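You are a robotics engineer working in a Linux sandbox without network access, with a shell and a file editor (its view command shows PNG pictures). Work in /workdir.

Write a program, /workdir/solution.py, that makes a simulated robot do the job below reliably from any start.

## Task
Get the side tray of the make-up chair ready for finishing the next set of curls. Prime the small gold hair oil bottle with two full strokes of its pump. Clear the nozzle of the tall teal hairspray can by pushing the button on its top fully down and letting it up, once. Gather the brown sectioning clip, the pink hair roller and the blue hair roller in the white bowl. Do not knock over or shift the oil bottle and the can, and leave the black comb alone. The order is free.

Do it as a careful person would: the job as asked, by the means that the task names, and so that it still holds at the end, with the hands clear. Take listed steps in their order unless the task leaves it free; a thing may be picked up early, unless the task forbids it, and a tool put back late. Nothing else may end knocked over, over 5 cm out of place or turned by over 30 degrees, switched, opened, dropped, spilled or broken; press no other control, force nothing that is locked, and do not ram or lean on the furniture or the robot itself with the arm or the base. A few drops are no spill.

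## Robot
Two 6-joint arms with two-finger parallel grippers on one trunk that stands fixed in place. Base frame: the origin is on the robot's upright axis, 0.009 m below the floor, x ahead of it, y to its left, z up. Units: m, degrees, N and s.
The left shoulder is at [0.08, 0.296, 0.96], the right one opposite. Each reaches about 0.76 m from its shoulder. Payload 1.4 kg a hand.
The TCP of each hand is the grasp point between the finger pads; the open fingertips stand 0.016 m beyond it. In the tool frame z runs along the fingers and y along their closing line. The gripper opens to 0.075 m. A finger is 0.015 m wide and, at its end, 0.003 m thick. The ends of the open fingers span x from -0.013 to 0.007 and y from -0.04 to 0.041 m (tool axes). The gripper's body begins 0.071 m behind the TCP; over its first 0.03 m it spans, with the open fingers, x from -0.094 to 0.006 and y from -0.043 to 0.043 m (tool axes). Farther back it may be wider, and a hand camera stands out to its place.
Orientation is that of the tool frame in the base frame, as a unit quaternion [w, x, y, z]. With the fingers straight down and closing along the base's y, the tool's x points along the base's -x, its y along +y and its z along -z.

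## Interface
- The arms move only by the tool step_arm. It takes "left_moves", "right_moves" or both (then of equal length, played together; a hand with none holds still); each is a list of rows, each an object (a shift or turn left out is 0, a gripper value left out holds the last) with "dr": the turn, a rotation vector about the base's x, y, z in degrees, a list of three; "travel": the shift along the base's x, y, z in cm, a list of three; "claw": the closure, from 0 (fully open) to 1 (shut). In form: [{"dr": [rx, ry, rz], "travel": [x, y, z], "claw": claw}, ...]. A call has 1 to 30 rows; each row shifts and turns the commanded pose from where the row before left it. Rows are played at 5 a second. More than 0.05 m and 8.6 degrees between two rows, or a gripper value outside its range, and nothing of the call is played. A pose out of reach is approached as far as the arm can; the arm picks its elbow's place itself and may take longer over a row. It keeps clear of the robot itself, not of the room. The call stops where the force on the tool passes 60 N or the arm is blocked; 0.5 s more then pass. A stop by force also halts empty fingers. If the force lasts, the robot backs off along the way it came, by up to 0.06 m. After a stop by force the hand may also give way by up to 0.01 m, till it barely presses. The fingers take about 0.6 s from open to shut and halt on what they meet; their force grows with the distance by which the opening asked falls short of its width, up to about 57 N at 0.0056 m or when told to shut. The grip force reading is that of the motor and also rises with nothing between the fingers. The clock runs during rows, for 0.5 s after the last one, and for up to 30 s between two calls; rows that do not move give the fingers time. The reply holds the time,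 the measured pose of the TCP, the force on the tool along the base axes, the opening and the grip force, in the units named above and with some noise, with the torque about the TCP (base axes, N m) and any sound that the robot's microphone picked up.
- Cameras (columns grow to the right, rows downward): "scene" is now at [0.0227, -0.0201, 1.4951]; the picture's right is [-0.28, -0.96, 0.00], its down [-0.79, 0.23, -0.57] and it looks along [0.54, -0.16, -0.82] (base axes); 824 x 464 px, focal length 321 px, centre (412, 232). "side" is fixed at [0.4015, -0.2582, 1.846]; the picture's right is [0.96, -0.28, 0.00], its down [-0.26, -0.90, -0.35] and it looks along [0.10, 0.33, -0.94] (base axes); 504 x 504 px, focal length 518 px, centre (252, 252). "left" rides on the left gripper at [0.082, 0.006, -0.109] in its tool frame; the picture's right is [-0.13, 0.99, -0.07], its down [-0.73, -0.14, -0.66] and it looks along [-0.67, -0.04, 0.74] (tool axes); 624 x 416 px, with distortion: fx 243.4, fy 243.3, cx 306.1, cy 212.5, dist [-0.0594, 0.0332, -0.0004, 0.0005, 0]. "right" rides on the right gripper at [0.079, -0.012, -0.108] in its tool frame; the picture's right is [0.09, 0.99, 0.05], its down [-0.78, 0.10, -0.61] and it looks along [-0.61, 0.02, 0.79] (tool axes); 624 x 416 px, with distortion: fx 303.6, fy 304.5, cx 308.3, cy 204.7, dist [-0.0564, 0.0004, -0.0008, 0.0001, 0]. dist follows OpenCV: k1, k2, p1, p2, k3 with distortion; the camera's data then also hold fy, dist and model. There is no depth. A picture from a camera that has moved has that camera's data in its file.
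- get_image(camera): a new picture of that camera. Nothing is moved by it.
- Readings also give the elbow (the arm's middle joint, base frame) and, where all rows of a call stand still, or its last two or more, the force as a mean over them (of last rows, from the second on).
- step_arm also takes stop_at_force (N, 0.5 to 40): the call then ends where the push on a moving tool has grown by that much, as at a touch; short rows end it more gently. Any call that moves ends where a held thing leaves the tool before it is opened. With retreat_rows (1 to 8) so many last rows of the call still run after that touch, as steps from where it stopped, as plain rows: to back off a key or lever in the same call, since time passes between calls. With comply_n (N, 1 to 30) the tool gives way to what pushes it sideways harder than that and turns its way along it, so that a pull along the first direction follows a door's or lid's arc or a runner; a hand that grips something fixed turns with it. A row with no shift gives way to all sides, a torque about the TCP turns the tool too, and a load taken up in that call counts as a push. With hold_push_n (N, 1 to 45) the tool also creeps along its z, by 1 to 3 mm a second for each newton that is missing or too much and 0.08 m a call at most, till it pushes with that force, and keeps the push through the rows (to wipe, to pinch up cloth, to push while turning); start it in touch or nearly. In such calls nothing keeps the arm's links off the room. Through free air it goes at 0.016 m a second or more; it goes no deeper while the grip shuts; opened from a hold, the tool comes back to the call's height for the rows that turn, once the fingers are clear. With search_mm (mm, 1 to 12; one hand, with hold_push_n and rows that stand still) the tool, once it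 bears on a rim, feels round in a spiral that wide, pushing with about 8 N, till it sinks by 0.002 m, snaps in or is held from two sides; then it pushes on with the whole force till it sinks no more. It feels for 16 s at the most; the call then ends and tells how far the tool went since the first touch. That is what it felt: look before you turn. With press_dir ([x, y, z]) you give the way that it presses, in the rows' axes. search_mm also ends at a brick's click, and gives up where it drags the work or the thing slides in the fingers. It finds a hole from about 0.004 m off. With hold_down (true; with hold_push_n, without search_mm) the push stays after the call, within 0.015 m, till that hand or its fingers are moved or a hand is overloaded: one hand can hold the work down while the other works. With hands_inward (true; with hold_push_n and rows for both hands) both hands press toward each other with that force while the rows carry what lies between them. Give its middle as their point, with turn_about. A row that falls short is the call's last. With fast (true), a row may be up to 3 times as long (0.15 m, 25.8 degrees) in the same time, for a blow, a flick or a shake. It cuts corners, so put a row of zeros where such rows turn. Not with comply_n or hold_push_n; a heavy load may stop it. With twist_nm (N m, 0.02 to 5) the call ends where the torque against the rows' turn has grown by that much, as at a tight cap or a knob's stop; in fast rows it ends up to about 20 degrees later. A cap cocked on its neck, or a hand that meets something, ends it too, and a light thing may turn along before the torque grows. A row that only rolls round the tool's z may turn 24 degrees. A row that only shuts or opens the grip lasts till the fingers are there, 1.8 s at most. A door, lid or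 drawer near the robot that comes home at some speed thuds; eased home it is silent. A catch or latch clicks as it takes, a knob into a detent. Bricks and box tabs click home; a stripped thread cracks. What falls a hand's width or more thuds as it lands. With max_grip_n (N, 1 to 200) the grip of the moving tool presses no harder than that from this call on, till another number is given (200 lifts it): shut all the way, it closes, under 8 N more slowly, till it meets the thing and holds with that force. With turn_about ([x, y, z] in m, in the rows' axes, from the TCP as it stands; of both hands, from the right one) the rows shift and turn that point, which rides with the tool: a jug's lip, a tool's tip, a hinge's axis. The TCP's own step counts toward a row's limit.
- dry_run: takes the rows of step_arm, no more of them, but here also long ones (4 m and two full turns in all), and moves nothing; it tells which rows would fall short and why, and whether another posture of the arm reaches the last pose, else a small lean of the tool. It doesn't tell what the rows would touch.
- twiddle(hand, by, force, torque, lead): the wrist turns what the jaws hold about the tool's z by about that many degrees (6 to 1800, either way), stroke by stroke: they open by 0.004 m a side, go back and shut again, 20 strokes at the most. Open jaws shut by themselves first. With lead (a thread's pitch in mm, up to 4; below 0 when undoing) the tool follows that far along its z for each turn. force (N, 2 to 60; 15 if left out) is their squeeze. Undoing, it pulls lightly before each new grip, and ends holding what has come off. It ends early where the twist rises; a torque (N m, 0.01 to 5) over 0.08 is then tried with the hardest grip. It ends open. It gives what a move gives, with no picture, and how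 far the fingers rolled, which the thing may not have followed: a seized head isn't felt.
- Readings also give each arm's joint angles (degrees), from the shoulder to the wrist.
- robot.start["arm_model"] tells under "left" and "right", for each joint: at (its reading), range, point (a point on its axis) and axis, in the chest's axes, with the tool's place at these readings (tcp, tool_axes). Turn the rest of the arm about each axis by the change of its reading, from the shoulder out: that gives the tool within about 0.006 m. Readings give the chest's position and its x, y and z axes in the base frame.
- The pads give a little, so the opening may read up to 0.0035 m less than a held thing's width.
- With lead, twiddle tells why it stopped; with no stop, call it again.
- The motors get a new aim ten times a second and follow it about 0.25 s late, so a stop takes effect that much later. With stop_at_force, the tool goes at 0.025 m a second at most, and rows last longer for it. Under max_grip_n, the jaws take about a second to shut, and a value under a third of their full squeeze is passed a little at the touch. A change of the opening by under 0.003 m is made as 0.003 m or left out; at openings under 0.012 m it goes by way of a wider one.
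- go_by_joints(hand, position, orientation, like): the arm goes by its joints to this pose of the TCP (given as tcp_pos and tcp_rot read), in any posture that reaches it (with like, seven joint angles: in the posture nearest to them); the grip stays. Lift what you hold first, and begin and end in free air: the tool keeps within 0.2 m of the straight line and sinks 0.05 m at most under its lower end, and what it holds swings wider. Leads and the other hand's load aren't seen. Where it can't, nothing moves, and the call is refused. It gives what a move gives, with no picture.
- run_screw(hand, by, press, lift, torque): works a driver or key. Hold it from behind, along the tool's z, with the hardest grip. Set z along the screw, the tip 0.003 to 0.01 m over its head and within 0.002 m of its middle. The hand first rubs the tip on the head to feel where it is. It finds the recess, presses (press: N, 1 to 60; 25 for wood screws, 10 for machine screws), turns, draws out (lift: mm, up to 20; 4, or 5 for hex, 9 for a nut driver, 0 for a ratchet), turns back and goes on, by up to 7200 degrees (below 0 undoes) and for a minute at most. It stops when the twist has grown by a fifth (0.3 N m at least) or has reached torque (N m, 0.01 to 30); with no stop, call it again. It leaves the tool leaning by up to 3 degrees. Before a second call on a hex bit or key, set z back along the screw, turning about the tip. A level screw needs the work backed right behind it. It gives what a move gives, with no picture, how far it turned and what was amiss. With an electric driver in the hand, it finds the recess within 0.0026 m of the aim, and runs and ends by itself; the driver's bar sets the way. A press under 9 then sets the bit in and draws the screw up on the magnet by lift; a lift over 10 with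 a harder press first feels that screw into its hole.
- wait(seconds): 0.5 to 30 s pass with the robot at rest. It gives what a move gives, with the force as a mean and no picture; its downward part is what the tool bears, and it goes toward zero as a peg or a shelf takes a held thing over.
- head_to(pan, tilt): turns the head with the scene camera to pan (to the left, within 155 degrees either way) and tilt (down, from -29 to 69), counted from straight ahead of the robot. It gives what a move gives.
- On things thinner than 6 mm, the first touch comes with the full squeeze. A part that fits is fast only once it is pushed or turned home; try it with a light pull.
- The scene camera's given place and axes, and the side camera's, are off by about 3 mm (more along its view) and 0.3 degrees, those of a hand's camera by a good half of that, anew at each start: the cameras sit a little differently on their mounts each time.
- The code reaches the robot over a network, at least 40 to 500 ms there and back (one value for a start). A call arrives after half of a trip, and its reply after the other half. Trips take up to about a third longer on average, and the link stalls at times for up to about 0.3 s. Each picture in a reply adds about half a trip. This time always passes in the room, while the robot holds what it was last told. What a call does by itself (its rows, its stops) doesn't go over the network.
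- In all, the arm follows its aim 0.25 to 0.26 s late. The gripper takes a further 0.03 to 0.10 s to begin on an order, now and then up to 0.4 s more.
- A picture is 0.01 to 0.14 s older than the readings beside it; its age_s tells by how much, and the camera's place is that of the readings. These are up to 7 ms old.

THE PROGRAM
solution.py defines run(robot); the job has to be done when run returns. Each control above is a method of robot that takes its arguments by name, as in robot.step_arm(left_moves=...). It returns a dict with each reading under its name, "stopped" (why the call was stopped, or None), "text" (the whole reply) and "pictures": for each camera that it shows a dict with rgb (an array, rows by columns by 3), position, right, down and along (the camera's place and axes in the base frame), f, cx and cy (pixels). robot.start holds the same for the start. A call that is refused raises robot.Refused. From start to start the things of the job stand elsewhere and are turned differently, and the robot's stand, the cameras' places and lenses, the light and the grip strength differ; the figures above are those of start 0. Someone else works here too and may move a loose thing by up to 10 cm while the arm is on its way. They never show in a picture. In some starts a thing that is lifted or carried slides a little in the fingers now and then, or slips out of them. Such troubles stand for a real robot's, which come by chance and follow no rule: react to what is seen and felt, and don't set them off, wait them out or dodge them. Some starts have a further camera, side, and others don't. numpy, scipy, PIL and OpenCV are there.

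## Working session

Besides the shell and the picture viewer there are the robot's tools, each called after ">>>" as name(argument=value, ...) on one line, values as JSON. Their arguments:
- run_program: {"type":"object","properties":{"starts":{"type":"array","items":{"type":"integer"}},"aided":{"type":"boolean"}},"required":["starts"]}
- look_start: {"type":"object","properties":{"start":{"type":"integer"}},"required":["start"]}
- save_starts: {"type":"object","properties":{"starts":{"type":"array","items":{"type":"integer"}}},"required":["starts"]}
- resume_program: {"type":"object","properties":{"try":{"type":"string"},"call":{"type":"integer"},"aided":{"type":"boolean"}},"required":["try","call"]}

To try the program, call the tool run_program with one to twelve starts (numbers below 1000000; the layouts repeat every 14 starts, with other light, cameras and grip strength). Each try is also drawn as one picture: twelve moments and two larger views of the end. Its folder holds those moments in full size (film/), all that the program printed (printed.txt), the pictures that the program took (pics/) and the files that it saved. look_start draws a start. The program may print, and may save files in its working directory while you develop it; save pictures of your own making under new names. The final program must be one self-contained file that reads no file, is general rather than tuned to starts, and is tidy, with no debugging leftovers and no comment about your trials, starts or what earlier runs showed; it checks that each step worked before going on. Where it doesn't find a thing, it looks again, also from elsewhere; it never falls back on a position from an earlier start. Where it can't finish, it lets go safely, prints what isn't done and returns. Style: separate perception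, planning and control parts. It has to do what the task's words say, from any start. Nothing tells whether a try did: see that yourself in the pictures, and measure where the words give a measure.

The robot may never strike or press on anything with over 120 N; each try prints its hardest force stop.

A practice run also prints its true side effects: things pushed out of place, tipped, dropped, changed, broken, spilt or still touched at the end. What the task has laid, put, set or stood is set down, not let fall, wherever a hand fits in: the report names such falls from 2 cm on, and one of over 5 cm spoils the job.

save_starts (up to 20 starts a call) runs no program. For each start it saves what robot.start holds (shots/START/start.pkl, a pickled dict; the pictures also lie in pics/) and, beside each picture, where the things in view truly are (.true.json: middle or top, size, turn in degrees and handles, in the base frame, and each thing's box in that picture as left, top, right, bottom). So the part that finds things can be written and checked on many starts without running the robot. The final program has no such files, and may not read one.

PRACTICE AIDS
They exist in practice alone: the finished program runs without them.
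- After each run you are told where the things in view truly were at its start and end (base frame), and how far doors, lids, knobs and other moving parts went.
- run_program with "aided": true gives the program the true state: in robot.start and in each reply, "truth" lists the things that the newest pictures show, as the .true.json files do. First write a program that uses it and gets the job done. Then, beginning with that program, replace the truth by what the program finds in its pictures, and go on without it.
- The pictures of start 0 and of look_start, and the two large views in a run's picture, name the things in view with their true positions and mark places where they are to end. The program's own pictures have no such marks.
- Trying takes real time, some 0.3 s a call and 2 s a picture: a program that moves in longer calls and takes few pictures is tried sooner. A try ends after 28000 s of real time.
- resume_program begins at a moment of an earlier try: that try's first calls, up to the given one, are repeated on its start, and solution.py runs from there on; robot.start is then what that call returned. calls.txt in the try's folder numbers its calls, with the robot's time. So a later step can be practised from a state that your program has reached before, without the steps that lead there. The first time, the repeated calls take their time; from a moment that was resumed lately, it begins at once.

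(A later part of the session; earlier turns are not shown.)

```bash
cd /workdir && cat src/50_task.py
```

```text
# ======================================================================================
# Task
# ======================================================================================

ATTEMPTS = 6
HOVER = 0.009           # gap over a plunger at which the fingers are lined up with it
STIFFEST_SPRING = 4000  # N per m, of a plunger
HARD_STOP = 7000        # N per m from which on a plunger counts as lying on its stop
HEAD_LOOKS = ((-15, 50), (10, 55), (-40, 55), (-15, 65), (-15, 35))     # pan and tilt, degrees


class Job:
    def __init__(self, robot):
        self.robot = robot
        self.arms = {side: Arm(robot, side) for side in ARM_BASES}
        self.scene = None
        self.resting = set()
        self.strokes = {PUMP: [], BUTTON: []}       # for each stroke made, whether it was full
        self.origin = None                          # the tool's pose at the last grasp

    # ---------------------------------------------------------------- looking

    def head_view(self, picture=None):
        view = View(picture or self.robot.get_image(camera="scene")["pictures"]["scene"])
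        for arm in self.arms.values():
            view.cover_balls(*arm.eye.balls(arm.joints, arm.opening))
        return view

    def find_scene(self):
        view = self.head_view(self.robot.start["pictures"].get("scene"))
        tray = find_tray(view)
        for pan, tilt in HEAD_LOOKS:
            if tray is None:
                self.robot.head_to(pan=pan, tilt=tilt)
                view = self.head_view()
                tray = find_tray(view)
        if tray is None:
            raise Trouble("the tray was not found")
        self.scene = Scene(tray)
        self.scene.search(view, BULKY)

    def look(self, arm, sought=None):
        """Updates the hand's and the things' places from a new picture; gives the kinds seen."""
        view = arm.view()
        seen = arm.eye.learn(view, self.scene)
        if arm.eye.located:
            view = view.placed(*arm.eye.camera())
            if sought is CLIP and CLIP in seen and not self.scene.in_bowl(CLIP):
                self.scene.reconsider(view, CLIP)
            seen |= self.scene.search(view, STANDING + LOOSE if sought is CLIP else BULKY)
        if self.scene.missing.intersection(STANDING):
            self.scene.search(self.head_view(), BULKY)
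        return seen

    def look_at(self, arm, kind):
        if kind not in self.look(arm, kind):
            self.scene.lose(kind)
            raise Trouble(f"the {kind.name} is not where it was")
        return self.scene.things[kind]

    def look_over(self, along, sought=None, sides=tuple(ARM_BASES)):
        """Looks down on the tray at a place along its length."""
        spot = self.scene.tray.to_base(along * EX[None])[0]
        plan = self.choose(lambda planner: planner.overview(spot), sides)
        self.look(self.go_to(plan), sought)

    def find(self, kind):
        """Looks for a missing thing from several places, beginning where it was last."""
        scene, last = self.scene, self.scene.things.get(kind)
        first = np.clip(scene.tray.to_own(last.position)[0], -0.14, 0.08) if last else -0.1
        for along in (first, -0.03, -0.16, 0.1):
            if kind in scene.missing:
                self.attempt(self.look_over, along, kind)
        if kind in scene.missing and kind in BULKY:
            self.rest_arms()
            scene.search(self.head_view(), BULKY)
        if kind in scene.missing:
            if kind not in scene.hunches:
                raise Trouble(f"the {kind.name} was not found")
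            scene.note(scene.hunches.pop(kind)[1])

    def locate_hand(self, side):
        for along in (-0.06, 0.0, -0.12, 0.06):
            if not self.arms[side].eye.located:
                self.attempt(self.look_over, along, None, [side])
        if not self.arms[side].eye.located:
            raise Trouble(f"the {side} hand's camera does not make out the tray")

    # ---------------------------------------------------------------- getting there

    def planner(self, side, at_once=False):
        """Unless the move follows at once, the other arm will have been drawn back."""
        arm = self.arms[side]
        other = next(other for other in self.arms.values() if other is not arm)
        rods = arm_rods(other.side, other.joints) if other.side in self.resting or at_once else []
        return Planner(self.scene, arm.eye, arm.joints, rods)

    def choose(self, make_plan, sides, tries=0):
        """The best plan. With each try that was made, it keeps closer to where the arms are."""
        planners = [self.planner(side) for side in sides]
        for planner in planners:
            planner.reluctance += 0.6 * tries
        plan = min(map(make_plan, planners),
                   key=lambda plan: plan.cost + 0.4 * (plan.side in self.resting))
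        if plan.cost >= HOPELESS:
            raise Trouble("no hand can get there")
        return plan

    def travel(self, plan):
        arm = self.arms[plan.side]
        path = self.planner(plan.side, at_once=True).path(
            plan.lookout, max(plan.opening, arm.opening), load_balls(arm.held))
        arm.travel(path, None if arm.held else plan.opening)

    def rest_arms(self, but=None):
        for side, arm in self.arms.items():
            if side != but and side not in self.resting:
                self.travel(self.planner(side, at_once=True).rest(arm.opening))
                self.resting.add(side)

    def go_to(self, plan):
        self.rest_arms(but=plan.side)
        self.resting.discard(plan.side)
        self.travel(plan)
        return self.arms[plan.side]

    def approach(self, kind, make_plan, sides=tuple(ARM_BASES)):
        """Goes to a plan's lookout and plans anew, till the look from there bears the plan out."""
        arm = None
        for tries in range(ATTEMPTS):
            self.find(kind)
            plan = self.choose(make_plan, sides, tries if arm else 0)
            if arm is self.arms[plan.side] and (
                    norm(plan.lookout.position - arm.pose.position) < 0.025
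                    and norm(turn_between(arm.pose, plan.lookout)) < 0.2):
                return arm, plan
            if not self.arms[plan.side].eye.located:
                self.locate_hand(plan.side)
                continue
            arm = self.go_to(plan)
            if kind not in self.look(arm, kind):
                self.scene.lose(kind)
        raise Trouble(f"the hand did not get a steady view of the {kind.name}")

    def line_up(self, arm, kind, wanted_pose, tolerance):
        """Looks and corrects till the hand is at the pose that the thing's place calls for."""
        def miss():
            offset = arm.pose.position - wanted_pose(thing).position
            return max(norm(offset[:2]), 0.2 * offset[2], -0.7 * offset[2])

        first = thing = self.scene.things[kind]
        for _ in range(5):
            if miss() >= tolerance:
                arm.settle(wanted_pose(thing), 0.7 * tolerance)
            thing = self.look_at(arm, kind)
            if norm(thing.position - first.position) > 0.015 or abs(thing.yaw - first.yaw) > 0.3:
                raise Trouble(f"the {kind.name} has moved")
            if miss() < tolerance:
                break
        if miss() > 2 * tolerance:
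            raise Trouble(f"the hand could not be lined up with the {kind.name}")
        return thing

    # ---------------------------------------------------------------- pressing

    def work(self, plunger):
        """Makes the strokes that a plunger still lacks."""
        arm, plan = self.approach(plunger.kind, lambda planner: planner.press(plunger))
        if arm.opening > 0.002:
            arm.set_opening(0.0)
        rotation = plan.target.rotation

        def over(thing):
            return Pose(plunger.top_of(thing) + HOVER * UP - rotation @ plan.contact, rotation)

        back = 0.35 * (plan.lookout.position - plan.target.position)
        self.line_up(arm, plunger.kind, lambda seen: over(seen).shifted(back), 0.004)
        while len(self.strokes[plunger]) < plunger.strokes:
            self.line_up(arm, plunger.kind, over, 0.002)
            self.stroke(arm, plunger, plan.contact)
        arm.slide(plan.lookout)

    def stroke(self, arm, plunger, contact):
        """Pushes harder step by step, watching the plunger, till it is down; then lets it up."""
        def offset(thing):
            return arm.pose.to_base(contact[None])[0] - plunger.top_of(thing)

        def measure(tolerance):
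            seen = offset(self.look_at(arm, plunger.kind))
            travels.append(-seen[2])
            if norm(seen[:2]) > tolerance:
                raise Trouble(f"the fingers are off the middle of the {plunger.name}")

        arm.relax()
        push = Push(arm, contact)
        limit = min(plunger.most_force, push.most_lasting)
        forces = np.linspace(0, limit, int(limit / plunger.force_step + 1.7))[1:]
        travels, full = [0.0], False
        try:
            push.touch_down(offset(self.scene.things[plunger.kind])[2])
            measure(0.0045)
            touch = travels[-1]
            for force in forces:
                push.rise_to(force, 0.65 * travels[-1] + 0.35 * plunger.stroke - touch)
                measure(0.007)
                full = (travels[-2] > 0.55 * plunger.stroke
                        and travels[-1] - travels[-2] < forces[0] / HARD_STOP)
                if full:
                    return
            needed = limit + STIFFEST_SPRING * max(plunger.stroke - travels[-1], 0)
            travels.append(plunger.stroke)
            reached = push.bear_down(min(needed + 4, plunger.most_force + 1), plunger.stroke - touch)
            full = reached > min(needed, plunger.most_force) - 1
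        finally:
            if max(travels) > 0.6 * plunger.stroke:
                self.strokes[plunger].append(full)
            push.let_up(HOVER)

    # ---------------------------------------------------------------- gathering

    def check_grip(self, arm):
        kind = arm.held.kind
        if not 0.5 * kind.width < arm.opening < kind.width + 0.008:
            raise Trouble(f"the {kind.name} is not between the fingers")

    def pick(self, kind):
        arm, plan = self.approach(kind, lambda planner: planner.grasp(kind))
        planned = self.scene.things[kind]
        way_up = unit(plan.lookout.position - plan.target.position)
        hover = plan.target.shifted((1.7 * kind.lift + 0.01) * way_up)
        thing = self.line_up(arm, kind, lambda seen: following(hover, planned, seen), 0.004)
        arm.settle(following(plan.target, planned, thing), corrections=2)
        self.origin = arm.pose
        arm.held = hold(self.scene.things.pop(kind), arm.pose)
        arm.set_opening(0.0)
        self.check_grip(arm)
        arm.slide(arm.pose.shifted(LOOKOUT * way_up))
        self.check_grip(arm)
        return arm

    def set_down(self, arm, target):
        """Lowers the held thing in steps, till it is at the target or bears on something."""
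        kind = arm.held.kind
        for height in (0.024, 0.012, 0.0):
            if arm.pose.position[2] > target.position[2] + height:
                arm.slide(target.shifted(height * UP))
            if arm.pose.position[2] > target.position[2] + height + 0.011:
                break
        else:
            arm.settle(target, 0.003, corrections=1)
        if arm.opening < 0.5 * kind.width:
            raise Trouble(f"the {kind.name} has slipped out")
        pose = arm.pose.carrying(arm.held.pose)
        arm.set_opening(kind.width + 0.009)
        arm.held = None
        self.scene.note(Thing(kind, pose.position, bearing(pose.rotation[:, 0])))
        self.scene.lose(kind)
        arm.lift(LOOKOUT)

    def gather(self, kind):
        self.find(BOWL)
        self.find(kind)
        if self.scene.in_bowl(kind):
            return
        arm = self.pick(kind)
        _, plan = self.approach(BOWL, lambda planner: planner.placing(arm.held), [arm.side])
        self.check_grip(arm)
        arm.settle(plan.lookout.shifted(-0.012 * UP), 0.003, corrections=2)
        self.set_down(arm, plan.target)
        self.look(arm, kind)
        self.find(kind)
        if not self.scene.in_bowl(kind):
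            raise Trouble(f"the {kind.name} did not stay in the bowl")

    # ---------------------------------------------------------------- the whole job

    def recover(self):
        """After trouble: puts a held thing back where it lay and raises the hands."""
        for side, arm in self.arms.items():
            if arm.held and arm.opening < 0.5 * arm.held.kind.width:
                self.scene.lose(arm.held.kind)
                arm.held = None
            if arm.held:
                if norm((arm.pose.position - self.origin.position)[:2]) > 0.02:
                    above = self.origin.shifted(CARRY_HEIGHT * UP)
                    self.travel(Plan(0, side, self.origin, above, arm.opening))
                self.set_down(arm, self.origin)
            elif side not in self.resting:
                arm.lift(max(0.03, self.scene.tray.position[2] + CARRY_HEIGHT - arm.pose.position[2]))

    def attempt(self, step, *arguments):
        """Runs a step; tells whether it went well."""
        try:
            step(*arguments)
        except (Trouble, self.robot.Refused) as trouble:
            print(f"{step.__name__}: {trouble}")
            return False
        return True

    def persist(self, step, *arguments):
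        for _ in range(ATTEMPTS):
            if self.attempt(step, *arguments):
                return
            self.attempt(self.recover)

    def undone(self):
        scene = self.scene
        if scene is None:
            return ["nothing was begun"]
        return ([f"the {plunger.name} got {sum(made)} of {plunger.strokes} sure full strokes"
                 for plunger, made in self.strokes.items() if sum(made) < plunger.strokes]
                + [f"the {kind.name} is not seen in the bowl" for kind in LOOSE
                   if kind in scene.missing or not scene.in_bowl(kind)]
                + [f"the {kind.name} is not seen standing" for kind in STANDING
                   if kind in scene.missing])

    def do(self):
        if not self.attempt(self.find_scene):
            return
        for plunger in (PUMP, BUTTON):
            self.persist(self.work, plunger)
        for kind in LOOSE:
            self.persist(self.gather, kind)
        self.attempt(self.look_over, -0.03)
        for kind in LOOSE:
            self.persist(self.gather, kind)
        self.persist(self.rest_arms)


def run(robot):
    job = Job(robot)
    job.do()
    lacks = job.undone()
    print("Not done: " + "; ".join(lacks) if lacks else "The tray is ready.")
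```

```bash
cd /workdir && cat src/00_head.py src/12_arm_model.py
```

```text
"""Readies the side tray of the make-up chair.

Gives the oil bottle's pump two full strokes, pushes the hairspray button down once and
gathers both hair rollers and the sectioning clip in the bowl.

The parts of this file, in order: geometry, shapes, perception, planning, control, task.
Lengths are in metres and angles in radians, in the base frame unless said otherwise.
"""

import copy
from collections import namedtuple
from dataclasses import dataclass, replace

import cv2
import numpy as np
from scipy.linalg import block_diag
from scipy.spatial.transform import Rotation

# ======================================================================================
# Geometry
# ======================================================================================

DEG = np.pi / 180
EX, EY, UP = np.eye(3)


def norm(vectors):
    return np.linalg.norm(vectors, axis=-1)


def unit(vectors):
    return vectors / np.maximum(norm(vectors), 1e-12)[..., None]


def dot(a, b):
    return (a * b).sum(-1)


def xyz(x, y, z):
    return np.stack(np.broadcast_arrays(x, y, z), -1).astype(float)


def heading(angle):
    return xyz(np.cos(angle), np.sin(angle), 0)


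def bearing(vectors):
    return np.arctan2(vectors[..., 1], vectors[..., 0])


def ramp(value, zero, one):
    return np.clip((value - zero) / (one - zero), 0, 1)


def turn(axis, angle):
    """Rotation matrices about one unit axis, for any array of angles."""
    cross = np.cross(np.eye(3), axis)
    angle = np.asarray(angle, float)[..., None, None]
    return np.eye(3) + np.sin(angle) * cross + (1 - np.cos(angle)) * (cross @ cross)


def inverse(rotations):
    return np.swapaxes(rotations, -1, -2)


def rotate(rotations, vectors):
    return (rotations @ vectors[..., None])[..., 0]


def rotation_vector(rotations):
    return Rotation.from_matrix(rotations).as_rotvec()


def turn_between(pose, other):
    return rotation_vector(other.rotation @ inverse(pose.rotation))


def combinations(*values):
    """One flat array for each argument; together they run through all combinations."""
    return [grid.ravel() for grid in np.meshgrid(*values, indexing="ij")]


def along_lines(corners, spacing):
    """Evenly spaced points on a polyline, and its direction at each."""
    corners = np.asarray(corners, float)
    points, tangents = [], []
    for a, b in zip(corners[:-1], corners[1:]):
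        count = max(1, round(norm(b - a) / spacing))
        points.append(a + np.outer((np.arange(count) + 0.5) / count, b - a))
        tangents.append(np.tile(unit(b - a), (count, 1)))
    return np.vstack(points), np.vstack(tangents)


def segment_distance(points, a, b):
    share = np.clip((points - a) @ (b - a) / max((b - a) @ (b - a), 1e-12), 0, 1)
    return norm(points - a - share[..., None] * (b - a))


def box_distance(points, half_size):
    """Signed distance from a box around the origin, in any number of dimensions."""
    excess = np.abs(points) - half_size
    return norm(np.maximum(excess, 0)) + np.minimum(excess.max(-1), 0)


class Pose(namedtuple("Pose", "position rotation")):
    """The place and the turn of a frame, or an array of many."""

    def to_base(self, points):
        return self.position[..., None, :] + points @ inverse(self.rotation)

    def to_own(self, points):
        return (points - self.position[..., None, :]) @ self.rotation

    def shifted(self, shift):
        return Pose(self.position + shift, self.rotation)

    def carrying(self, other):
        """The pose of something that has the other pose within this frame."""
        return Pose(self.position + rotate(self.rotation, other.position),
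                    self.rotation @ other.rotation)

    def inverted(self):
        return Pose(-rotate(inverse(self.rotation), self.position), inverse(self.rotation))

    def pick(self, index):
        return Pose(self.position[index], self.rotation[index])


# The arm's joints: swing, shoulder, elbow, wrist pitch, wrist yaw, roll. Each turns about its
# axis and carries a link to the next; the last link ends at the TCP.
ARM_BASES = {"left": np.array([0.06, 0.3, 0.96]), "right": np.array([0.06, -0.3, 0.96])}
JOINT_AXES = np.array([UP, EY, EY, EY, EX, UP])
LINKS = np.array([(0.02, 0, 0), (0, 0, 0.264), (-0.06, 0, 0.245), (0, 0, 0.074), (0, 0, 0),
                  (0.044, 0, 0.1663)])
JOINT_LOW = np.array([-120, -80, 31, -82, -80, -112]) * DEG
JOINT_HIGH = np.array([120, 110, 160, 82, 80, 112]) * DEG
JOINT_RESERVE = np.array([5, 5, 8, 5, 5, 5]) * DEG      # beyond these limits, for corrections
STIFFNESS = np.array([80, 80, 80, 10, 10, 10])          # N m per radian that a joint trails its aim
FLEX = 0.056            # the links give by this share of the joints' trail, unseen in the readings
# An arm counts as blocked if a call ends with the hand much farther behind its aim than this,
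HAND_TRAIL, HAND_TURN_TRAIL = 0.188, 31.5 * DEG
# or if a joint is farther behind than this for over half a second.
JOINT_TRAIL = 28.5 * DEG
ROBOT_PLATE = ((0.04, 0, 0.86), (0.13, 0.46, 0.035))    # middle and half size


def chain(side, joints):
    """The places of the six joints and the TCP, and the frame that follows each joint."""
    places = [np.broadcast_to(ARM_BASES[side], joints.shape[:-1] + (3,))]
    frames = [np.eye(3)]
    for i, (axis, link) in enumerate(zip(JOINT_AXES, LINKS)):
        frames.append(frames[-1] @ turn(axis, joints[..., i]))
        places.append(places[-1] + frames[-1] @ link)
    return np.stack(places, -2), np.stack(frames[1:], -3)


def pose_at(side, joints):
    places, frames = chain(side, joints)
    return Pose(places[..., -1, :], frames[..., -1, :, :])


def joints_at(side, pose):
    """The joints for a pose, elbow up. Out of reach, the elbow comes out beyond its limit."""
    wrist = pose.position - pose.rotation @ LINKS[5] - ARM_BASES[side]
    swing = bearing(wrist)
    local = turn(UP, -swing) @ pose.rotation
    pitch = np.arctan2(local[..., 0, 2], local[..., 2, 2]) % (2 * np.pi)
    out = norm(wrist[..., :2]) - LINKS[0, 0] - LINKS[3, 2] * np.sin(pitch)
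    up = wrist[..., 2] - LINKS[3, 2] * np.cos(pitch)
    upper, fore = norm(LINKS[1:3])
    cosine = (out ** 2 + up ** 2 - upper ** 2 - fore ** 2) / (2 * upper * fore)
    bend = np.arccos(np.clip(cosine, -1, 1))
    shoulder = np.arctan2(out, up) - np.arctan2(fore * np.sin(bend), upper + fore * np.cos(bend))
    elbow = bend - np.arctan2(LINKS[2, 0], LINKS[2, 2])
    return np.stack([swing, shoulder, elbow, pitch - shoulder - elbow,
                     -np.arcsin(np.clip(local[..., 1, 2], -1, 1)),
                     np.arctan2(local[..., 1, 0], local[..., 1, 1])], -1)


def within_range(joints):
    """The joints held to their ranges. Bending the elbow draws the hand in without lowering it."""
    low, high = JOINT_LOW - JOINT_RESERVE, JOINT_HIGH + JOINT_RESERVE
    too_straight = np.maximum(low[2] - joints[..., 2:3], 0)
    return np.clip(joints + too_straight * (0, -0.56, 1, -0.44, 0, 0), low, high)


def levers(side, joints, point):
    """How a point of the tool frame moves with each joint: one row for each joint."""
    places, frames = chain(side, joints)
    place = places[..., -1:, :] + rotate(frames[..., -1:, :, :], point)
    return np.cross(rotate(frames, JOINT_AXES), place - places[..., :-1, :])


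def joints_near(side, joints, pose):
    """The joints, changed a little to give a pose that is close to theirs."""
    now = pose_at(side, joints)
    axes = rotate(chain(side, joints)[1], JOINT_AXES)
    slopes = np.hstack([levers(side, joints, np.zeros(3)), 0.1 * axes])
    lack = np.append(pose.position - now.position, 0.1 * turn_between(now, pose))
    return joints + np.linalg.solve(slopes @ slopes.T + 0.03 ** 2 * np.eye(6), slopes @ lack)


def trail_per_newton(side, joints, point):
    """By how much each joint trails its aim when a point of the tool pushes down."""
    return -levers(side, joints, point)[..., 2] / STIFFNESS


def push_limits(side, joints, offsets, point, reserve=0.0):
    """Bounds on a downward push, for joints that are off their readings by the offsets.

    They are the hardest push that a call may end with, the hardest that may be held within a
    call, and the one that takes a joint's aim to the end of its range.
    """
    posture = joints + offsets
    trail = trail_per_newton(side, posture, point)
    shift = norm((trail[..., None] * levers(side, posture, np.zeros(3))).sum(-2))
    twist = norm((trail[..., None] * rotate(chain(side, posture)[1], JOINT_AXES)).sum(-2))
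    room = np.where(trail > 0, JOINT_HIGH - joints, joints - JOINT_LOW) + reserve
    utmost = 1 / ((1 + FLEX) * np.abs(trail) / np.maximum(room, 0.001)).max(-1)
    passing = JOINT_TRAIL / np.abs(trail).max(-1)
    lasting = np.min([HAND_TRAIL / shift, HAND_TURN_TRAIL / twist, 0.9 * passing], 0)
    return np.minimum([lasting, passing, utmost], utmost)


def tool_rotation(direction, tilt, roll=0.0):
    """Fingers that point down, swung forward by the tilt toward a compass direction."""
    return turn(UP, direction) @ turn(EY, np.pi - tilt) @ turn(UP, roll)


def beads(corners, radius, spacing):
    """Balls along a polyline, as rows of x, y, z and radius."""
    centres = np.vstack([corners[0], along_lines(corners, spacing)[0]])
    return np.column_stack([centres, np.full(len(centres), radius)])


FULL_OPENING = 0.075
# A finger's parts are given for the one on the tool's +y side, with the gripper shut.
FINGER_END = xyz(*combinations([-0.005, 0.0062], [0, 0.003], [0.016]))
FINGER_TIP = np.array([0.0005, 0.003, 0.0167])
FINGER_EDGE = np.array([(0, 0.0294, -0.045), (0.004, 0.0093, -0.0084), (0.0062, 0.003, 0.016),
                        (0.0062, 0, 0.016), (-0.0049, 0, 0.016), (-0.0408, 0, -0.035)])
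FINGER_HULL = np.array([(0.007, -0.001, 0.018), (0.007, 0.005, 0.018), (-0.01, -0.001, 0.016),
                        (-0.06, -0.001, -0.05), (-0.06, 0.034, -0.055), (0, 0.033, -0.043),
                        (0, 0.035, -0.075)])
PALM_HULL = xyz(*combinations([-0.05, 0.002], [-0.06, 0.06], [-0.058, -0.12]))
FINGER_BALLS = np.vstack([
    beads([(0.004, 0.001, 0.014), (0.002, 0.007, -0.008), (-0.002, 0.028, -0.046)], 0.0025, 0.008),
    beads([(-0.004, 0.001, 0.013), (-0.038, 0.005, -0.036), (-0.07, 0.008, -0.058)], 0.004, 0.012),
    beads([(-0.022, 0.01, -0.025), (-0.022, 0.024, -0.055)], 0.005, 0.012),
    beads([(-0.005, 0.024, -0.056), (-0.005, 0.024, -0.068), (-0.1, 0.018, -0.07)], 0.009, 0.016)])
PALM_BALLS = np.vstack([
    beads([(-0.006, 0.038, -0.085), (-0.088, 0.036, -0.085), (-0.088, -0.036, -0.085),
           (-0.006, -0.038, -0.085), (-0.006, 0.038, -0.085)], 0.015, 0.02),
    beads([(-0.044, 0, -0.115), (-0.044, 0, -0.19)], 0.038, 0.03),
    beads([(0.01, 0, -0.118), (0.06, 0, -0.118)], 0.015, 0.025),
    (0.089, 0, -0.118, 0.028)])
LINK_BALLS = {1: beads([(0, 0, 0.264), (0, 0, 0.05)], 0.055, 0.06),
              2: beads([(-0.06, 0, 0), (-0.06, 0, 0.245)], 0.05, 0.05),
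              3: beads([(-0.08, 0, 0.065), (-0.06, 0, 0.01), (0, 0, 0), (0, 0, 0.07)], 0.046, 0.04)}
NO_LOAD = np.empty((0, 4))


def both_fingers(rows, opening):
    """A finger's points or balls at this opening, and those of the other finger."""
    one, other = rows.copy(), rows.copy()
    one[:, 1] += opening / 2
    other[:, 1] = -one[:, 1]
    return one, other


def arm_rods(side, joints):
    """A few capsules that enclose an arm, for the other one to keep away from."""
    places, frames = chain(side, joints)
    palm, camera = Pose(places[-1], frames[-1]).to_base(xyz([-0.04, 0.085], 0, [-0.06, -0.118]))
    return [(places[1], places[2], 0.06), (places[2], places[3], 0.08), (places[3], palm, 0.085),
            (palm, camera, 0.035)]


def arm_balls(side, joints, opening, load=NO_LOAD):
    """Centres and radii of balls that stand for the arm, the hand and what it holds."""
    places, frames = chain(side, joints)
    hand = np.vstack([*both_fingers(FINGER_BALLS, opening), PALM_BALLS, load])
    groups = {**LINK_BALLS, 5: hand + (*LINKS[5], 0)}
    centres = [Pose(places[..., link, :], frames[..., link, :, :]).to_base(balls[:, :3])
               for link, balls in groups.items()]
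    return np.concatenate(centres, -2), np.vstack(list(groups.values()))[:, 3]
```

```bash
cd /workdir && cat src/30_planning.py src/10_shapes.py
```

```text
# ======================================================================================
# Planning: many poses are tried, and the roomiest and easiest one is taken
# ======================================================================================

LOOKOUT = 0.08          # height over a grasp or a placing from which the hand looks first
CARRY_HEIGHT = 0.085    # of a carried thing's underside, over the tray
HOPELESS = 50.0         # a cost from which on a pose is not used
SHORTLIST = 500         # so many of the easiest poses are checked for room
DOWNWARD = tool_rotation(0.0, 0.0)

# The target and the lookout are tool poses; contact is the point of the tool that touches.
Plan = namedtuple("Plan", "cost side target lookout opening contact", defaults=[None])
# A thing in the hand, with its pose in the tool frame.
Held = namedtuple("Held", "kind pose")


class Trouble(Exception):
    """A step did not go as planned."""


def load_balls(held):
    if held is None:
        return NO_LOAD
    return np.vstack([beads(held.pose.to_base(np.array([a, b, b])), radius, radius)
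                      for a, b, radius in held.kind.rods])


def bowl_distance(points, bowl):
    offset = points - bowl.position
    section = np.stack([norm(offset[..., :2]), offset[..., 2]], -1)
    wall = np.column_stack([BOWL_RADII, BOWL_HEIGHTS]) * bowl.scale
    return np.min([segment_distance(section, a, b) for a, b in zip(wall[:-1], wall[1:])], 0)


def things_distance(points, things):
    """Distance to the nearest of the things; far ones are not measured exactly."""
    distance = np.full(points.shape[:-1], 0.1)
    for thing in things:
        near = np.abs(points[..., :2] - thing.position[:2]).max(-1) < 0.16
        gaps = [segment_distance(points[near], a, b) - radius for a, b, radius in thing.rods()]
        if thing.kind is BOWL:
            gaps.append(bowl_distance(points[near], thing))
        distance[near] = np.min([distance[near], *gaps], 0)
    return distance


def beyond_limits(joints):
    return np.maximum(np.maximum(JOINT_LOW - joints, joints - JOINT_HIGH), 0).sum(-1)


class Planner:
    """Plans for one arm as it stands, with the other one at rest."""

    def __init__(self, scene, eye, joints, other_arm, reluctance=0.15):
        self.scene, self.eye, self.joints, self.side = scene, eye, joints, eye.side
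        self.reluctance = reluctance        # the cost of moving the joints by a radian
        self.rods = scene.tray.rods() + other_arm

    def clearance(self, joints, opening, load=NO_LOAD, ignored=()):
        """The least gap between the arm and what is around it, but for the ignored kinds."""
        centres, radii = self.eye.balls(joints, opening, load)
        local = (centres - self.scene.tray.position) @ turn(UP, self.scene.tray.yaw)
        outside = box_distance(local[..., :2], TRAY_HALF - TRAY_CORNER) - TRAY_CORNER
        gaps = [segment_distance(centres, a, b) - radius for a, b, radius in self.rods]
        gaps += [np.hypot(outside, np.maximum(local[..., 2] - TRAY_WALL, 0)) - 0.005,
                 np.maximum(outside, local[..., 2]) + 0.015,    # fingertips may go to the floor
                 box_distance(local - BACKREST[0], BACKREST[1]),
                 box_distance(centres - ROBOT_PLATE[0], ROBOT_PLATE[1]),
                 things_distance(centres, self.scene.others(*ignored))]
        return (np.min(gaps, 0) - radii).min(-1)

    def costs(self, dislike, stages, opening, ignored=()):
        """Adds to the dislike of each candidate what its stages cost.

        A stage is a pose for each candidate and the gap wanted there. The arm goes to the first.
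        """
        joints = [self.eye.joints_for(pose) for pose, _ in stages]
        costs = dislike + self.reluctance * norm(joints[0] - self.joints)
        costs += 0.3 * joints[0][:, 4] ** 2 + ramp(joints[-1][:, 2], 40 * DEG, 30 * DEG)
        costs[sum(map(beyond_limits, joints)) > 0] = np.inf
        costs[np.argsort(costs)[SHORTLIST:]] = np.inf
        for posture, (_, wanted) in zip(joints, stages):
            usable = costs < HOPELESS
            gap = self.clearance(posture[usable], opening, ignored=ignored)
            costs[usable] += 4 * np.maximum(1 - gap / wanted, 0) ** 2 + 20 * ramp(gap, 0.002, -0.01)
        return costs

    def best(self, costs, target, lookout, opening):
        i = costs.argmin()
        return Plan(costs[i], self.side, target.pick(i), lookout.pick(i), opening)

    def rest(self, opening):
        """A pose drawn back toward the shoulder, out of the way and out of the head's view."""
        outward = np.sign(ARM_BASES[self.side][1])
        swing, reach = combinations(np.arange(-50, 41, 10) * DEG * outward, [0.17, 0.2, 0.24])
        poses = Pose(ARM_BASES[self.side] + reach[:, None] * heading(swing) + 0.06 * UP,
                     tool_rotation(swing, 15 * DEG))
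        change = self.eye.joints_for(poses) - self.joints
        stages = [(self.eye.true_pose(self.joints + share * change), 0.02 + 0.03 * share)
                  for share in np.linspace(1, 0.1, 10)]
        costs = self.costs(2 * reach - 0.5 * outward * swing, stages, opening)
        return self.best(costs, poses, poses, opening)

    def overview(self, spot):
        """A pose from which the hand's camera looks down on the tray around a spot."""
        half_turn, twist, lean, sway = combinations(
            [0, np.pi], np.arange(-60, 61, 20) * DEG, *[np.arange(-45, 46, 15) * DEG] * 2)
        yaw = self.scene.tray.yaw + np.pi / 2 + half_turn + twist
        rotation = turn(UP, yaw) @ turn(EX, sway) @ turn(EY, -lean) @ DOWNWARD
        poses = Pose(spot - rotation @ (-0.04, 0, 0.19), rotation)
        dislike = twist ** 2 + (lean + 0.2) ** 2 + sway ** 2
        return self.best(self.costs(dislike, [(poses, 0.055)], FULL_OPENING), poses, poses,
                         FULL_OPENING)

    def press(self, plunger):
        """A pose with the edge of a shut finger's end on a plunger, in which the arm is strong.

        The wrist is its weak part, so the hand points down or aside as far as the reach allows.
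        """
        top = plunger.top_of(self.scene.things[plunger.kind])
        ahead = bearing(top - ARM_BASES[self.side])
        veer, tilt, finger = combinations(np.arange(-60, 61, 1) * DEG,
                                          np.arange(15, 70, 3) * DEG, [-1, 1])
        rotation = tool_rotation(ahead + veer, tilt, finger * np.pi / 2)
        contact = FINGER_TIP * xyz(1, -finger, 1)
        target = Pose(top - rotate(rotation, contact), rotation)
        lookout = target.shifted(0.035 * UP - 0.02 * (heading(ahead) + heading(ahead + veer)))
        limits = push_limits(self.side, self.eye.joints_for(target), self.eye.error[:6],
                             contact[:, None], 0.4 * JOINT_RESERVE)
        lacks = np.maximum(np.log(plunger.most_force / limits), 0)
        dislike = (6, 20, 10) @ lacks + 0.5 * np.cos(tilt)
        stages = [(lookout, 0.025), (target.shifted(0.012 * UP), 0.02),
                  (target.shifted(-plunger.stroke * UP), 0.02)]
        costs = self.costs(dislike, stages, 0.0, ignored=[plunger.kind])
        return self.best(costs, target, lookout, 0.0)._replace(contact=contact[costs.argmin()])

    def grasp(self, kind):
        """A grasp across a lying thing, from which it can also be laid in the bowl.

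        Where the reach calls for it, the grasp is askew, and the closing fingers turn the thing.
        """
        thing = self.scene.things[kind]
        opening = kind.width + 0.02
        half_turn, skew, lean, sway, along = combinations(
            [0, np.pi], np.arange(-30, 31, 15) * DEG, np.arange(-30, 53, 7.5) * DEG,
            np.arange(-21, 22, 7) * DEG, [-0.01, 0, 0.01])
        upright = turn(UP, thing.yaw + half_turn + skew) @ turn(EX, sway)
        rotation = upright @ turn(EY, -lean) @ DOWNWARD
        target = Pose(thing.to_base(xyz(along, 0, 0)), rotation)
        lowest = target.to_base(np.vstack(both_fingers(FINGER_END, opening)))[..., 2].min(-1)
        rise = thing.position[2] - 0.7 * kind.lift - lowest
        target = target.shifted(upright[..., 2] * (rise / np.cos(sway))[:, None])
        lookout = target.shifted(LOOKOUT * upright[..., 2])
        dislike = lean ** 2 + 0.12 / kind.width * sway ** 2 + 20 * np.abs(along) + 3 * np.abs(skew)
        costs = self.costs(dislike, [(lookout, 0.025), (target, 0.015)], opening, ignored=[kind])
        totals = np.full(len(costs), np.inf)
        for i in distinct_best(-costs, lean[:, None], 0.1, 7):
            totals[i] = costs[i] + min(self.placing(hold(thing, target.pick(i))).cost, HOPELESS)
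        return self.best(totals, target, lookout, opening)

    def resting_poses(self, kind):
        """Ways for a thing to lie in the bowl, on its floor or its contents, with their dislike."""
        bowl = self.scene.things[BOWL]
        contents = [thing for thing in self.scene.others(kind) if self.scene.in_bowl(thing.kind)]
        yaw, aside, pitch = combinations(np.arange(0, 360, 15) * DEG,
                                         np.arange(-0.024, 0.025, 0.008), [-0.25, 0, 0.25])
        poses = Pose(bowl.position + aside[:, None] * heading(yaw + np.pi / 2),
                     turn(UP, yaw) @ turn(EY, pitch))
        balls = load_balls(Held(kind, Pose(np.zeros(3), np.eye(3))))
        heights = np.full(len(yaw), CARRY_HEIGHT)
        for _ in range(14):
            centres = poses.shifted(heights[:, None] * UP).to_base(balls[:, :3])
            heights -= (things_distance(centres, [bowl, *contents]) - balls[:, 3]).min(-1)
        room_left = 0 if contents or kind is CLIP else np.minimum(np.abs(aside), 0.016)
        return poses.shifted(heights[:, None] * UP), 100 * heights - 85 * room_left + np.abs(pitch)

    def placing(self, held):
        """A pose at which the held thing rests in the bowl."""
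        poses, dislike = self.resting_poses(held.kind)
        level = np.arcsin(held.pose.rotation[1, 2] * np.sign(held.pose.rotation[1, 1]))
        spins = [0.0] if held.kind is CLIP else np.array([-0.25, 0, 0.25])
        index, spin = combinations(np.flatnonzero(dislike < dislike.min() + 2), spins)
        lying = Pose(poses.position[index], poses.rotation[index] @ turn(EX, spin - level))
        target = lying.carrying(held.pose.inverted())
        height = self.scene.tray.position[2] + CARRY_HEIGHT + held.kind.lift
        lookout = target.shifted((height - lying.position[:, 2:]) * UP)
        opening = held.kind.width + 0.009
        costs = self.costs(dislike[index] + spin ** 2, [(lookout, 0.02), (target, 0.008)], opening,
                           ignored=[held.kind, *filter(self.scene.in_bowl, LOOSE)])
        return self.best(costs, target, lookout, opening)

    def path(self, pose, opening, load):
        """Joint postures that lead to a pose, bent round what stands in the straight way."""
        shares = np.linspace(0, 1, 21)
        line = self.joints + np.outer(shares, self.eye.joints_for(pose) - self.joints)
        gaps = self.clearance(line, opening, load)
        wanted = np.minimum(0.03, np.minimum(gaps[0] + 0.03 * shares, gaps[-1] + 0.03 * shares[::-1]))
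        if (gaps > wanted - 0.005).all():
            return line
        waves = np.sin(np.pi * np.outer(shares, [1, 2, 3])) / (1, 2, 4)
        random, bends = np.random.default_rng(0), np.zeros((2, 3, 6))
        for size in (0.25, 0.2, 0.15, 0.1, 0.06, 0.03):
            bends = np.vstack([bends, bends[1] + size * random.normal(size=(50, 3, 6))])
            paths = line + waves @ bends
            lack = np.maximum(wanted - self.clearance(paths, opening, load), 0)
            costs = (norm(np.diff(paths, axis=1)).sum(-1) + 30 * lack.sum(-1) + 100 * lack.max(-1)
                     + 10 * beyond_limits(paths).sum(-1))
            order = np.argsort(costs)
            bends = np.stack([bends[order[0]], bends[order[:6]].mean(0)])
        if (lack[order[0]] > np.maximum(0.6 * wanted, 0.005)).any():
            raise Trouble("there is no free way for the arm")
        return paths[order[0]]


def hold(thing, tool_pose):
    """A thing as it sits between the fingers once they have shut on it."""
    across = tool_pose.rotation[:, 1]
    skew = (bearing(across) - thing.yaw) % np.pi - np.pi / 2
    pose = tool_pose.inverted().carrying(Pose(thing.position, turn(UP, thing.yaw + skew)))
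    return Held(thing.kind, pose.shifted(-pose.position[1] * EY))


def following(pose, before, now):
    """A pose moved along with a thing whose place is now known better."""
    twist = turn(UP, now.yaw - before.yaw)
    return Pose(now.position + twist @ (pose.position - before.position), twist @ pose.rotation)


# ======================================================================================
# Shapes: what the things look like, each in its own frame
# ======================================================================================

Outline = namedtuple("Outline", "points tangents visible")


class Wire:
    """Lines that look the same from everywhere."""

    def __init__(self, points, tangents):
        self.points, self.tangents = points, tangents

    def outline(self, eye):
        return Outline(self.points, self.tangents, np.ones(len(self.points), bool))

    def hides(self, points, eye):
        return np.zeros(points.shape[:-1], bool)


class Prism(Wire):
    """An anticlockwise polygon, drawn out along z."""

    def __init__(self, corners, height, spacing):
        points, tangents = along_lines([(x, y, 0) for x, y in corners + corners[:1]], spacing)
        super().__init__(np.vstack([points + UP * height / 2, points - UP * height / 2]),
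                         np.vstack([tangents, tangents]))

    def outline(self, eye):
        facing = dot(np.cross(self.tangents, UP), unit(eye[..., None, :] - self.points)) > 0.1
        return Outline(self.points, self.tangents, facing | (self.points[:, 2] > 0))


class Turned:
    """A solid of revolution.

    Each row of the profile holds a radius, its place along the axis, the number of outline
    points on that circle, and their number on the wall from there to the next row.
    """

    def __init__(self, profile, axes=np.eye(3)):
        self.radii, self.levels, on_circle, on_wall = np.array(profile).T
        self.axes = axes
        walls, circles = [], []
        for i, (radius, level) in enumerate(zip(self.radii, self.levels)):
            for k in range(int(on_circle[i])):
                circles.append((radius, level, 2 * np.pi * (k + 0.5) / on_circle[i]))
            for k in range(int(on_wall[i])):
                wider, higher = self.radii[i + 1] - radius, self.levels[i + 1] - level
                share = (k + 0.5) / on_wall[i]
                walls += [(radius + share * wider, level + share * higher, wider / higher, side)
                          for side in (-1, 1)]
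        self.walls, self.circles = np.array(walls).T, np.array(circles).T

    def outline(self, eye):
        local = (eye @ self.axes)[..., None, :]
        radius, level, slope, side = self.walls
        cosine = (radius + slope * (local[..., 2] - level)) / norm(local[..., :2])
        out = heading(bearing(local) + side * np.arccos(np.clip(cosine, -1, 1)))
        points = [out * radius[:, None] + np.outer(level, UP)]
        tangents = [out * slope[:, None] + UP]
        radius, level, angle = self.circles
        out = heading(bearing(local) + angle)
        points.append(out * radius[:, None] + np.outer(level, UP))
        tangents.append(np.cross(UP, out))
        exists = np.concatenate([np.abs(cosine) < 0.99, np.ones(out.shape[:-1], bool)], -1)
        points = np.concatenate(points, -2) @ self.axes.T
        tangents = np.concatenate(tangents, -2) @ self.axes.T
        return Outline(points, tangents, exists & ~self.hides(points, eye))

    def hides(self, points, eye):
        sight = unit(eye[..., None, :] - points) @ self.axes
        points = points @ self.axes
        hidden = np.zeros(sight.shape[:-1], bool)
        for distance in np.geomspace(0.002, 0.25, 20):
            probe = points + distance * sight
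            radius = np.interp(probe[..., 2], self.levels, self.radii, 0, 0)
            hidden |= np.hypot(probe[..., 0], probe[..., 1]) < radius - 0.0002
        return hidden


class Vessel(Turned):
    """An upright solid of revolution that is hollow and open at the top."""

    def hides(self, points, eye):
        wall = np.interp(points[..., 2], self.levels, self.radii, 0, 0)
        sight = eye[..., None, :] - points
        at_rim = points + sight * (self.levels[-1] - points[..., 2:]) / sight[..., 2:]
        return np.where(norm(points[..., :2]) < wall - 0.0005,
                        norm(at_rim[..., :2]) > self.radii[-1], super().hides(points, eye))


@dataclass(frozen=True, eq=False)
class Kind:
    """What is known of a thing before it is seen."""

    name: str
    shape: object
    tint: tuple = None          # its colour, as log(red / green) and log(blue / green)
    tinted: np.ndarray = None   # points that show in that colour; white if there is none
    rods: tuple = ()            # capsules (end, end, radius) that enclose it
    lift: float = 0.0           # height of its frame over what it rests on
    yaws: tuple = (0.0,)        # turns that have to be tried in a search
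    width: float = 0.0          # between the fingers
    telling_share: float = 0.5  # so much of its outline has to show to tell it from others
    bright_line: bool = False   # its outline is a bright line instead of an edge


TRAY_HALF = np.array([0.245, 0.130])
TRAY_CORNER = 0.031
TRAY_WALL = 0.0235
TRAY_HEIGHTS = np.arange(0.68, 0.89, 0.02)
# The chair's side next to the tray, as capsules in the tray's frame, and its backrest.
ARMREST = ((-0.165, 0.151, 0.134), (0.205, 0.151, 0.226), 0.024)
BACK_POST = ((-0.271, 0.151, 0.25), (-0.28, 0.151, 0.45), 0.024)
CHAIR_RODS = (ARMREST, BACK_POST,
              ((-0.25, 0.151, 0.15), (-0.165, 0.151, 0.134), 0.022),
              ((-0.26, 0.151, -0.1), (-0.268, 0.151, 0.25), 0.026),
              ((0.205, 0.151, 0.226), (0.268, 0.151, 0.21), 0.022),
              ((0.272, 0.151, -0.1), (0.272, 0.151, 0.2), 0.022),
              ((-0.25, 0.146, 0.015), (0.25, 0.146, 0.015), 0.012))
BACKREST = ((-0.29, 0.43, 0.35), (0.03, 0.26, 0.12))
# The inside of the bowl, as heights by radius.
BOWL_RADII = np.array([0.0, 0.034, 0.045, 0.053, 0.060, 0.063, 0.065])
BOWL_HEIGHTS = np.array([0.005, 0.005, 0.011, 0.018, 0.031, 0.045, 0.060])


def tray_rim():
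    corners = []
    for quarter, signs in enumerate([(1, 1), (-1, 1), (-1, -1), (1, -1)]):
        centre = np.append((TRAY_HALF - TRAY_CORNER) * signs, TRAY_WALL)
        angles = (quarter + np.linspace(0, 1, 7)) * np.pi / 2
        corners.extend(centre + TRAY_CORNER * heading(angles))
    return Wire(*along_lines(corners + corners[:1], 0.009))


def roller(name, radius, tint):
    half = 0.0315
    shape = Turned([(radius, -half, 14, 10), (radius, half, 14, 0)], turn(EY, np.pi / 2))
    tinted = xyz(*combinations(np.linspace(-0.026, 0.026, 5), [-0.6 * radius, 0.6 * radius], [0]))
    rods = (((radius / 2 - half, 0, 0), (half - radius / 2, 0, 0), radius + 0.001),)
    return Kind(name, shape, tint, tinted, rods, lift=radius + 0.001,
                yaws=tuple(np.arange(0, 180, 15) * DEG), width=2 * radius + 0.002)


def sectioning_clip():
    half = [(-0.0535, -0.0028), (0.019, -0.0065), (0.0525, -0.0135), (0.0535, -0.0105),
            (0.024, -0.004)]
    shape = Prism(half + [(x, -y) for x, y in reversed(half)], 0.012, 0.008)
    plate = along_lines([(-0.05, 0.001, 0.006), (0.019, 0.005, 0.006), (0.052, 0.012, 0.006)],
                        0.008)[0]
    rods = (((-0.048, 0, 0), (0.02, 0, 0), 0.0065), ((0.02, 0, 0), (0.049, 0.008, 0), 0.0065),
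            ((0.02, 0, 0), (0.049, -0.008, 0), 0.0065))
    return Kind("brown sectioning clip", shape, (0.12, -0.05),
                np.vstack([plate, plate * (1, -1, 1)]), rods, lift=0.0065,
                yaws=tuple(np.arange(0, 360, 6) * DEG), width=0.011, telling_share=0.85)


TRAY = Kind("tray", tray_rim(), rods=CHAIR_RODS, bright_line=True)
BLUE_ROLLER = roller("blue hair roller", 0.0165, (-0.25, 0.09))
PINK_ROLLER = roller("pink hair roller", 0.0125, (0.25, 0.09))
CLIP = sectioning_clip()
BOWL = Kind("white bowl",
            Vessel([(0.036, 0, 0, 2), (0.056, 0.015, 0, 4), (0.063, 0.03, 0, 4),
                    (0.066, 0.045, 0, 2), (0.068, 0.0595, 44, 0)]),
            tinted=0.05 * heading(np.arange(16) * np.pi / 8) + 0.05 * UP)
CAN = Kind("teal hairspray can",
           Turned([(0.0274, 0, 16, 16), (0.0274, 0.2, 0, 2), (0.0262, 0.207, 0, 2),
                   (0.0214, 0.215, 0, 2), (0.0155, 0.2214, 0, 0), (0.017, 0.2215, 16, 2),
                   (0.017, 0.227, 16, 0), (0.0095, 0.2271, 0, 5), (0.0087, 0.2458, 12, 0)]),
           (-0.15, 0.0), xyz(0, 0, np.linspace(0.09, 0.2, 12)),
           (((0, 0, 0), (0, 0, 0.2), 0.028), ((0, 0, 0.2), (0, 0, 0.237), 0.011)))
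BOTTLE = Kind("gold hair oil bottle",
              Turned([(0.023, 0, 16, 10), (0.0206, 0.0905, 12, 0), (0.0136, 0.094, 14, 6),
                      (0.0136, 0.1165, 20, 0), (0.0079, 0.1166, 0, 6), (0.0077, 0.140, 14, 0)]),
              (0.09, -0.16), xyz(0, 0, np.linspace(0.01, 0.12, 12)),
              (((0, 0, 0), (0, 0, 0.085), 0.024), ((0, 0, 0.09), (0, 0, 0.127), 0.015)))
STANDING = (CAN, BOTTLE, BOWL)
LOOSE = (BLUE_ROLLER, PINK_ROLLER, CLIP)
BULKY = (*STANDING, BLUE_ROLLER, PINK_ROLLER)       # can be told from as far off as the head


@dataclass(frozen=True)
class Plunger:
    """The part on top of a bottle or can that is pushed down."""

    name: str
    kind: Kind
    top: float          # its height at rest
    stroke: float
    strokes: int        # how many the task asks for
    force_step: float   # N by which the push grows between two looks
    most_force: float

    def top_of(self, thing):
        return thing.position + thing.scale * self.top * UP


PUMP = Plunger("oil pump", BOTTLE, top=0.140, stroke=0.007, strokes=2,
               force_step=7.0, most_force=46.0)
BUTTON = Plunger("hairspray button", CAN, top=0.2446, stroke=0.003, strokes=1,
                 force_step=4.0, most_force=26.0)


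@dataclass(frozen=True, eq=False)
class Thing:
    """A kind of thing at a place. Position and yaw may be arrays of many places."""

    kind: Kind
    position: np.ndarray
    yaw: float = 0.0
    scale: float = 1.0

    def to_base(self, points):
        return self.position[..., None, :] + self.scale * points @ inverse(turn(UP, self.yaw))

    def to_own(self, points):
        return rotate(turn(UP, -self.yaw), points - self.position) / self.scale

    def changed(self, change):
        """The thing after a change of x, y, z, yaw and scale."""
        return Thing(self.kind, self.position + change[:3], self.yaw + change[3],
                     self.scale + change[4])

    def rods(self):
        return [(*self.to_base(np.array([a, b])), radius * self.scale)
                for a, b, radius in self.kind.rods]
```

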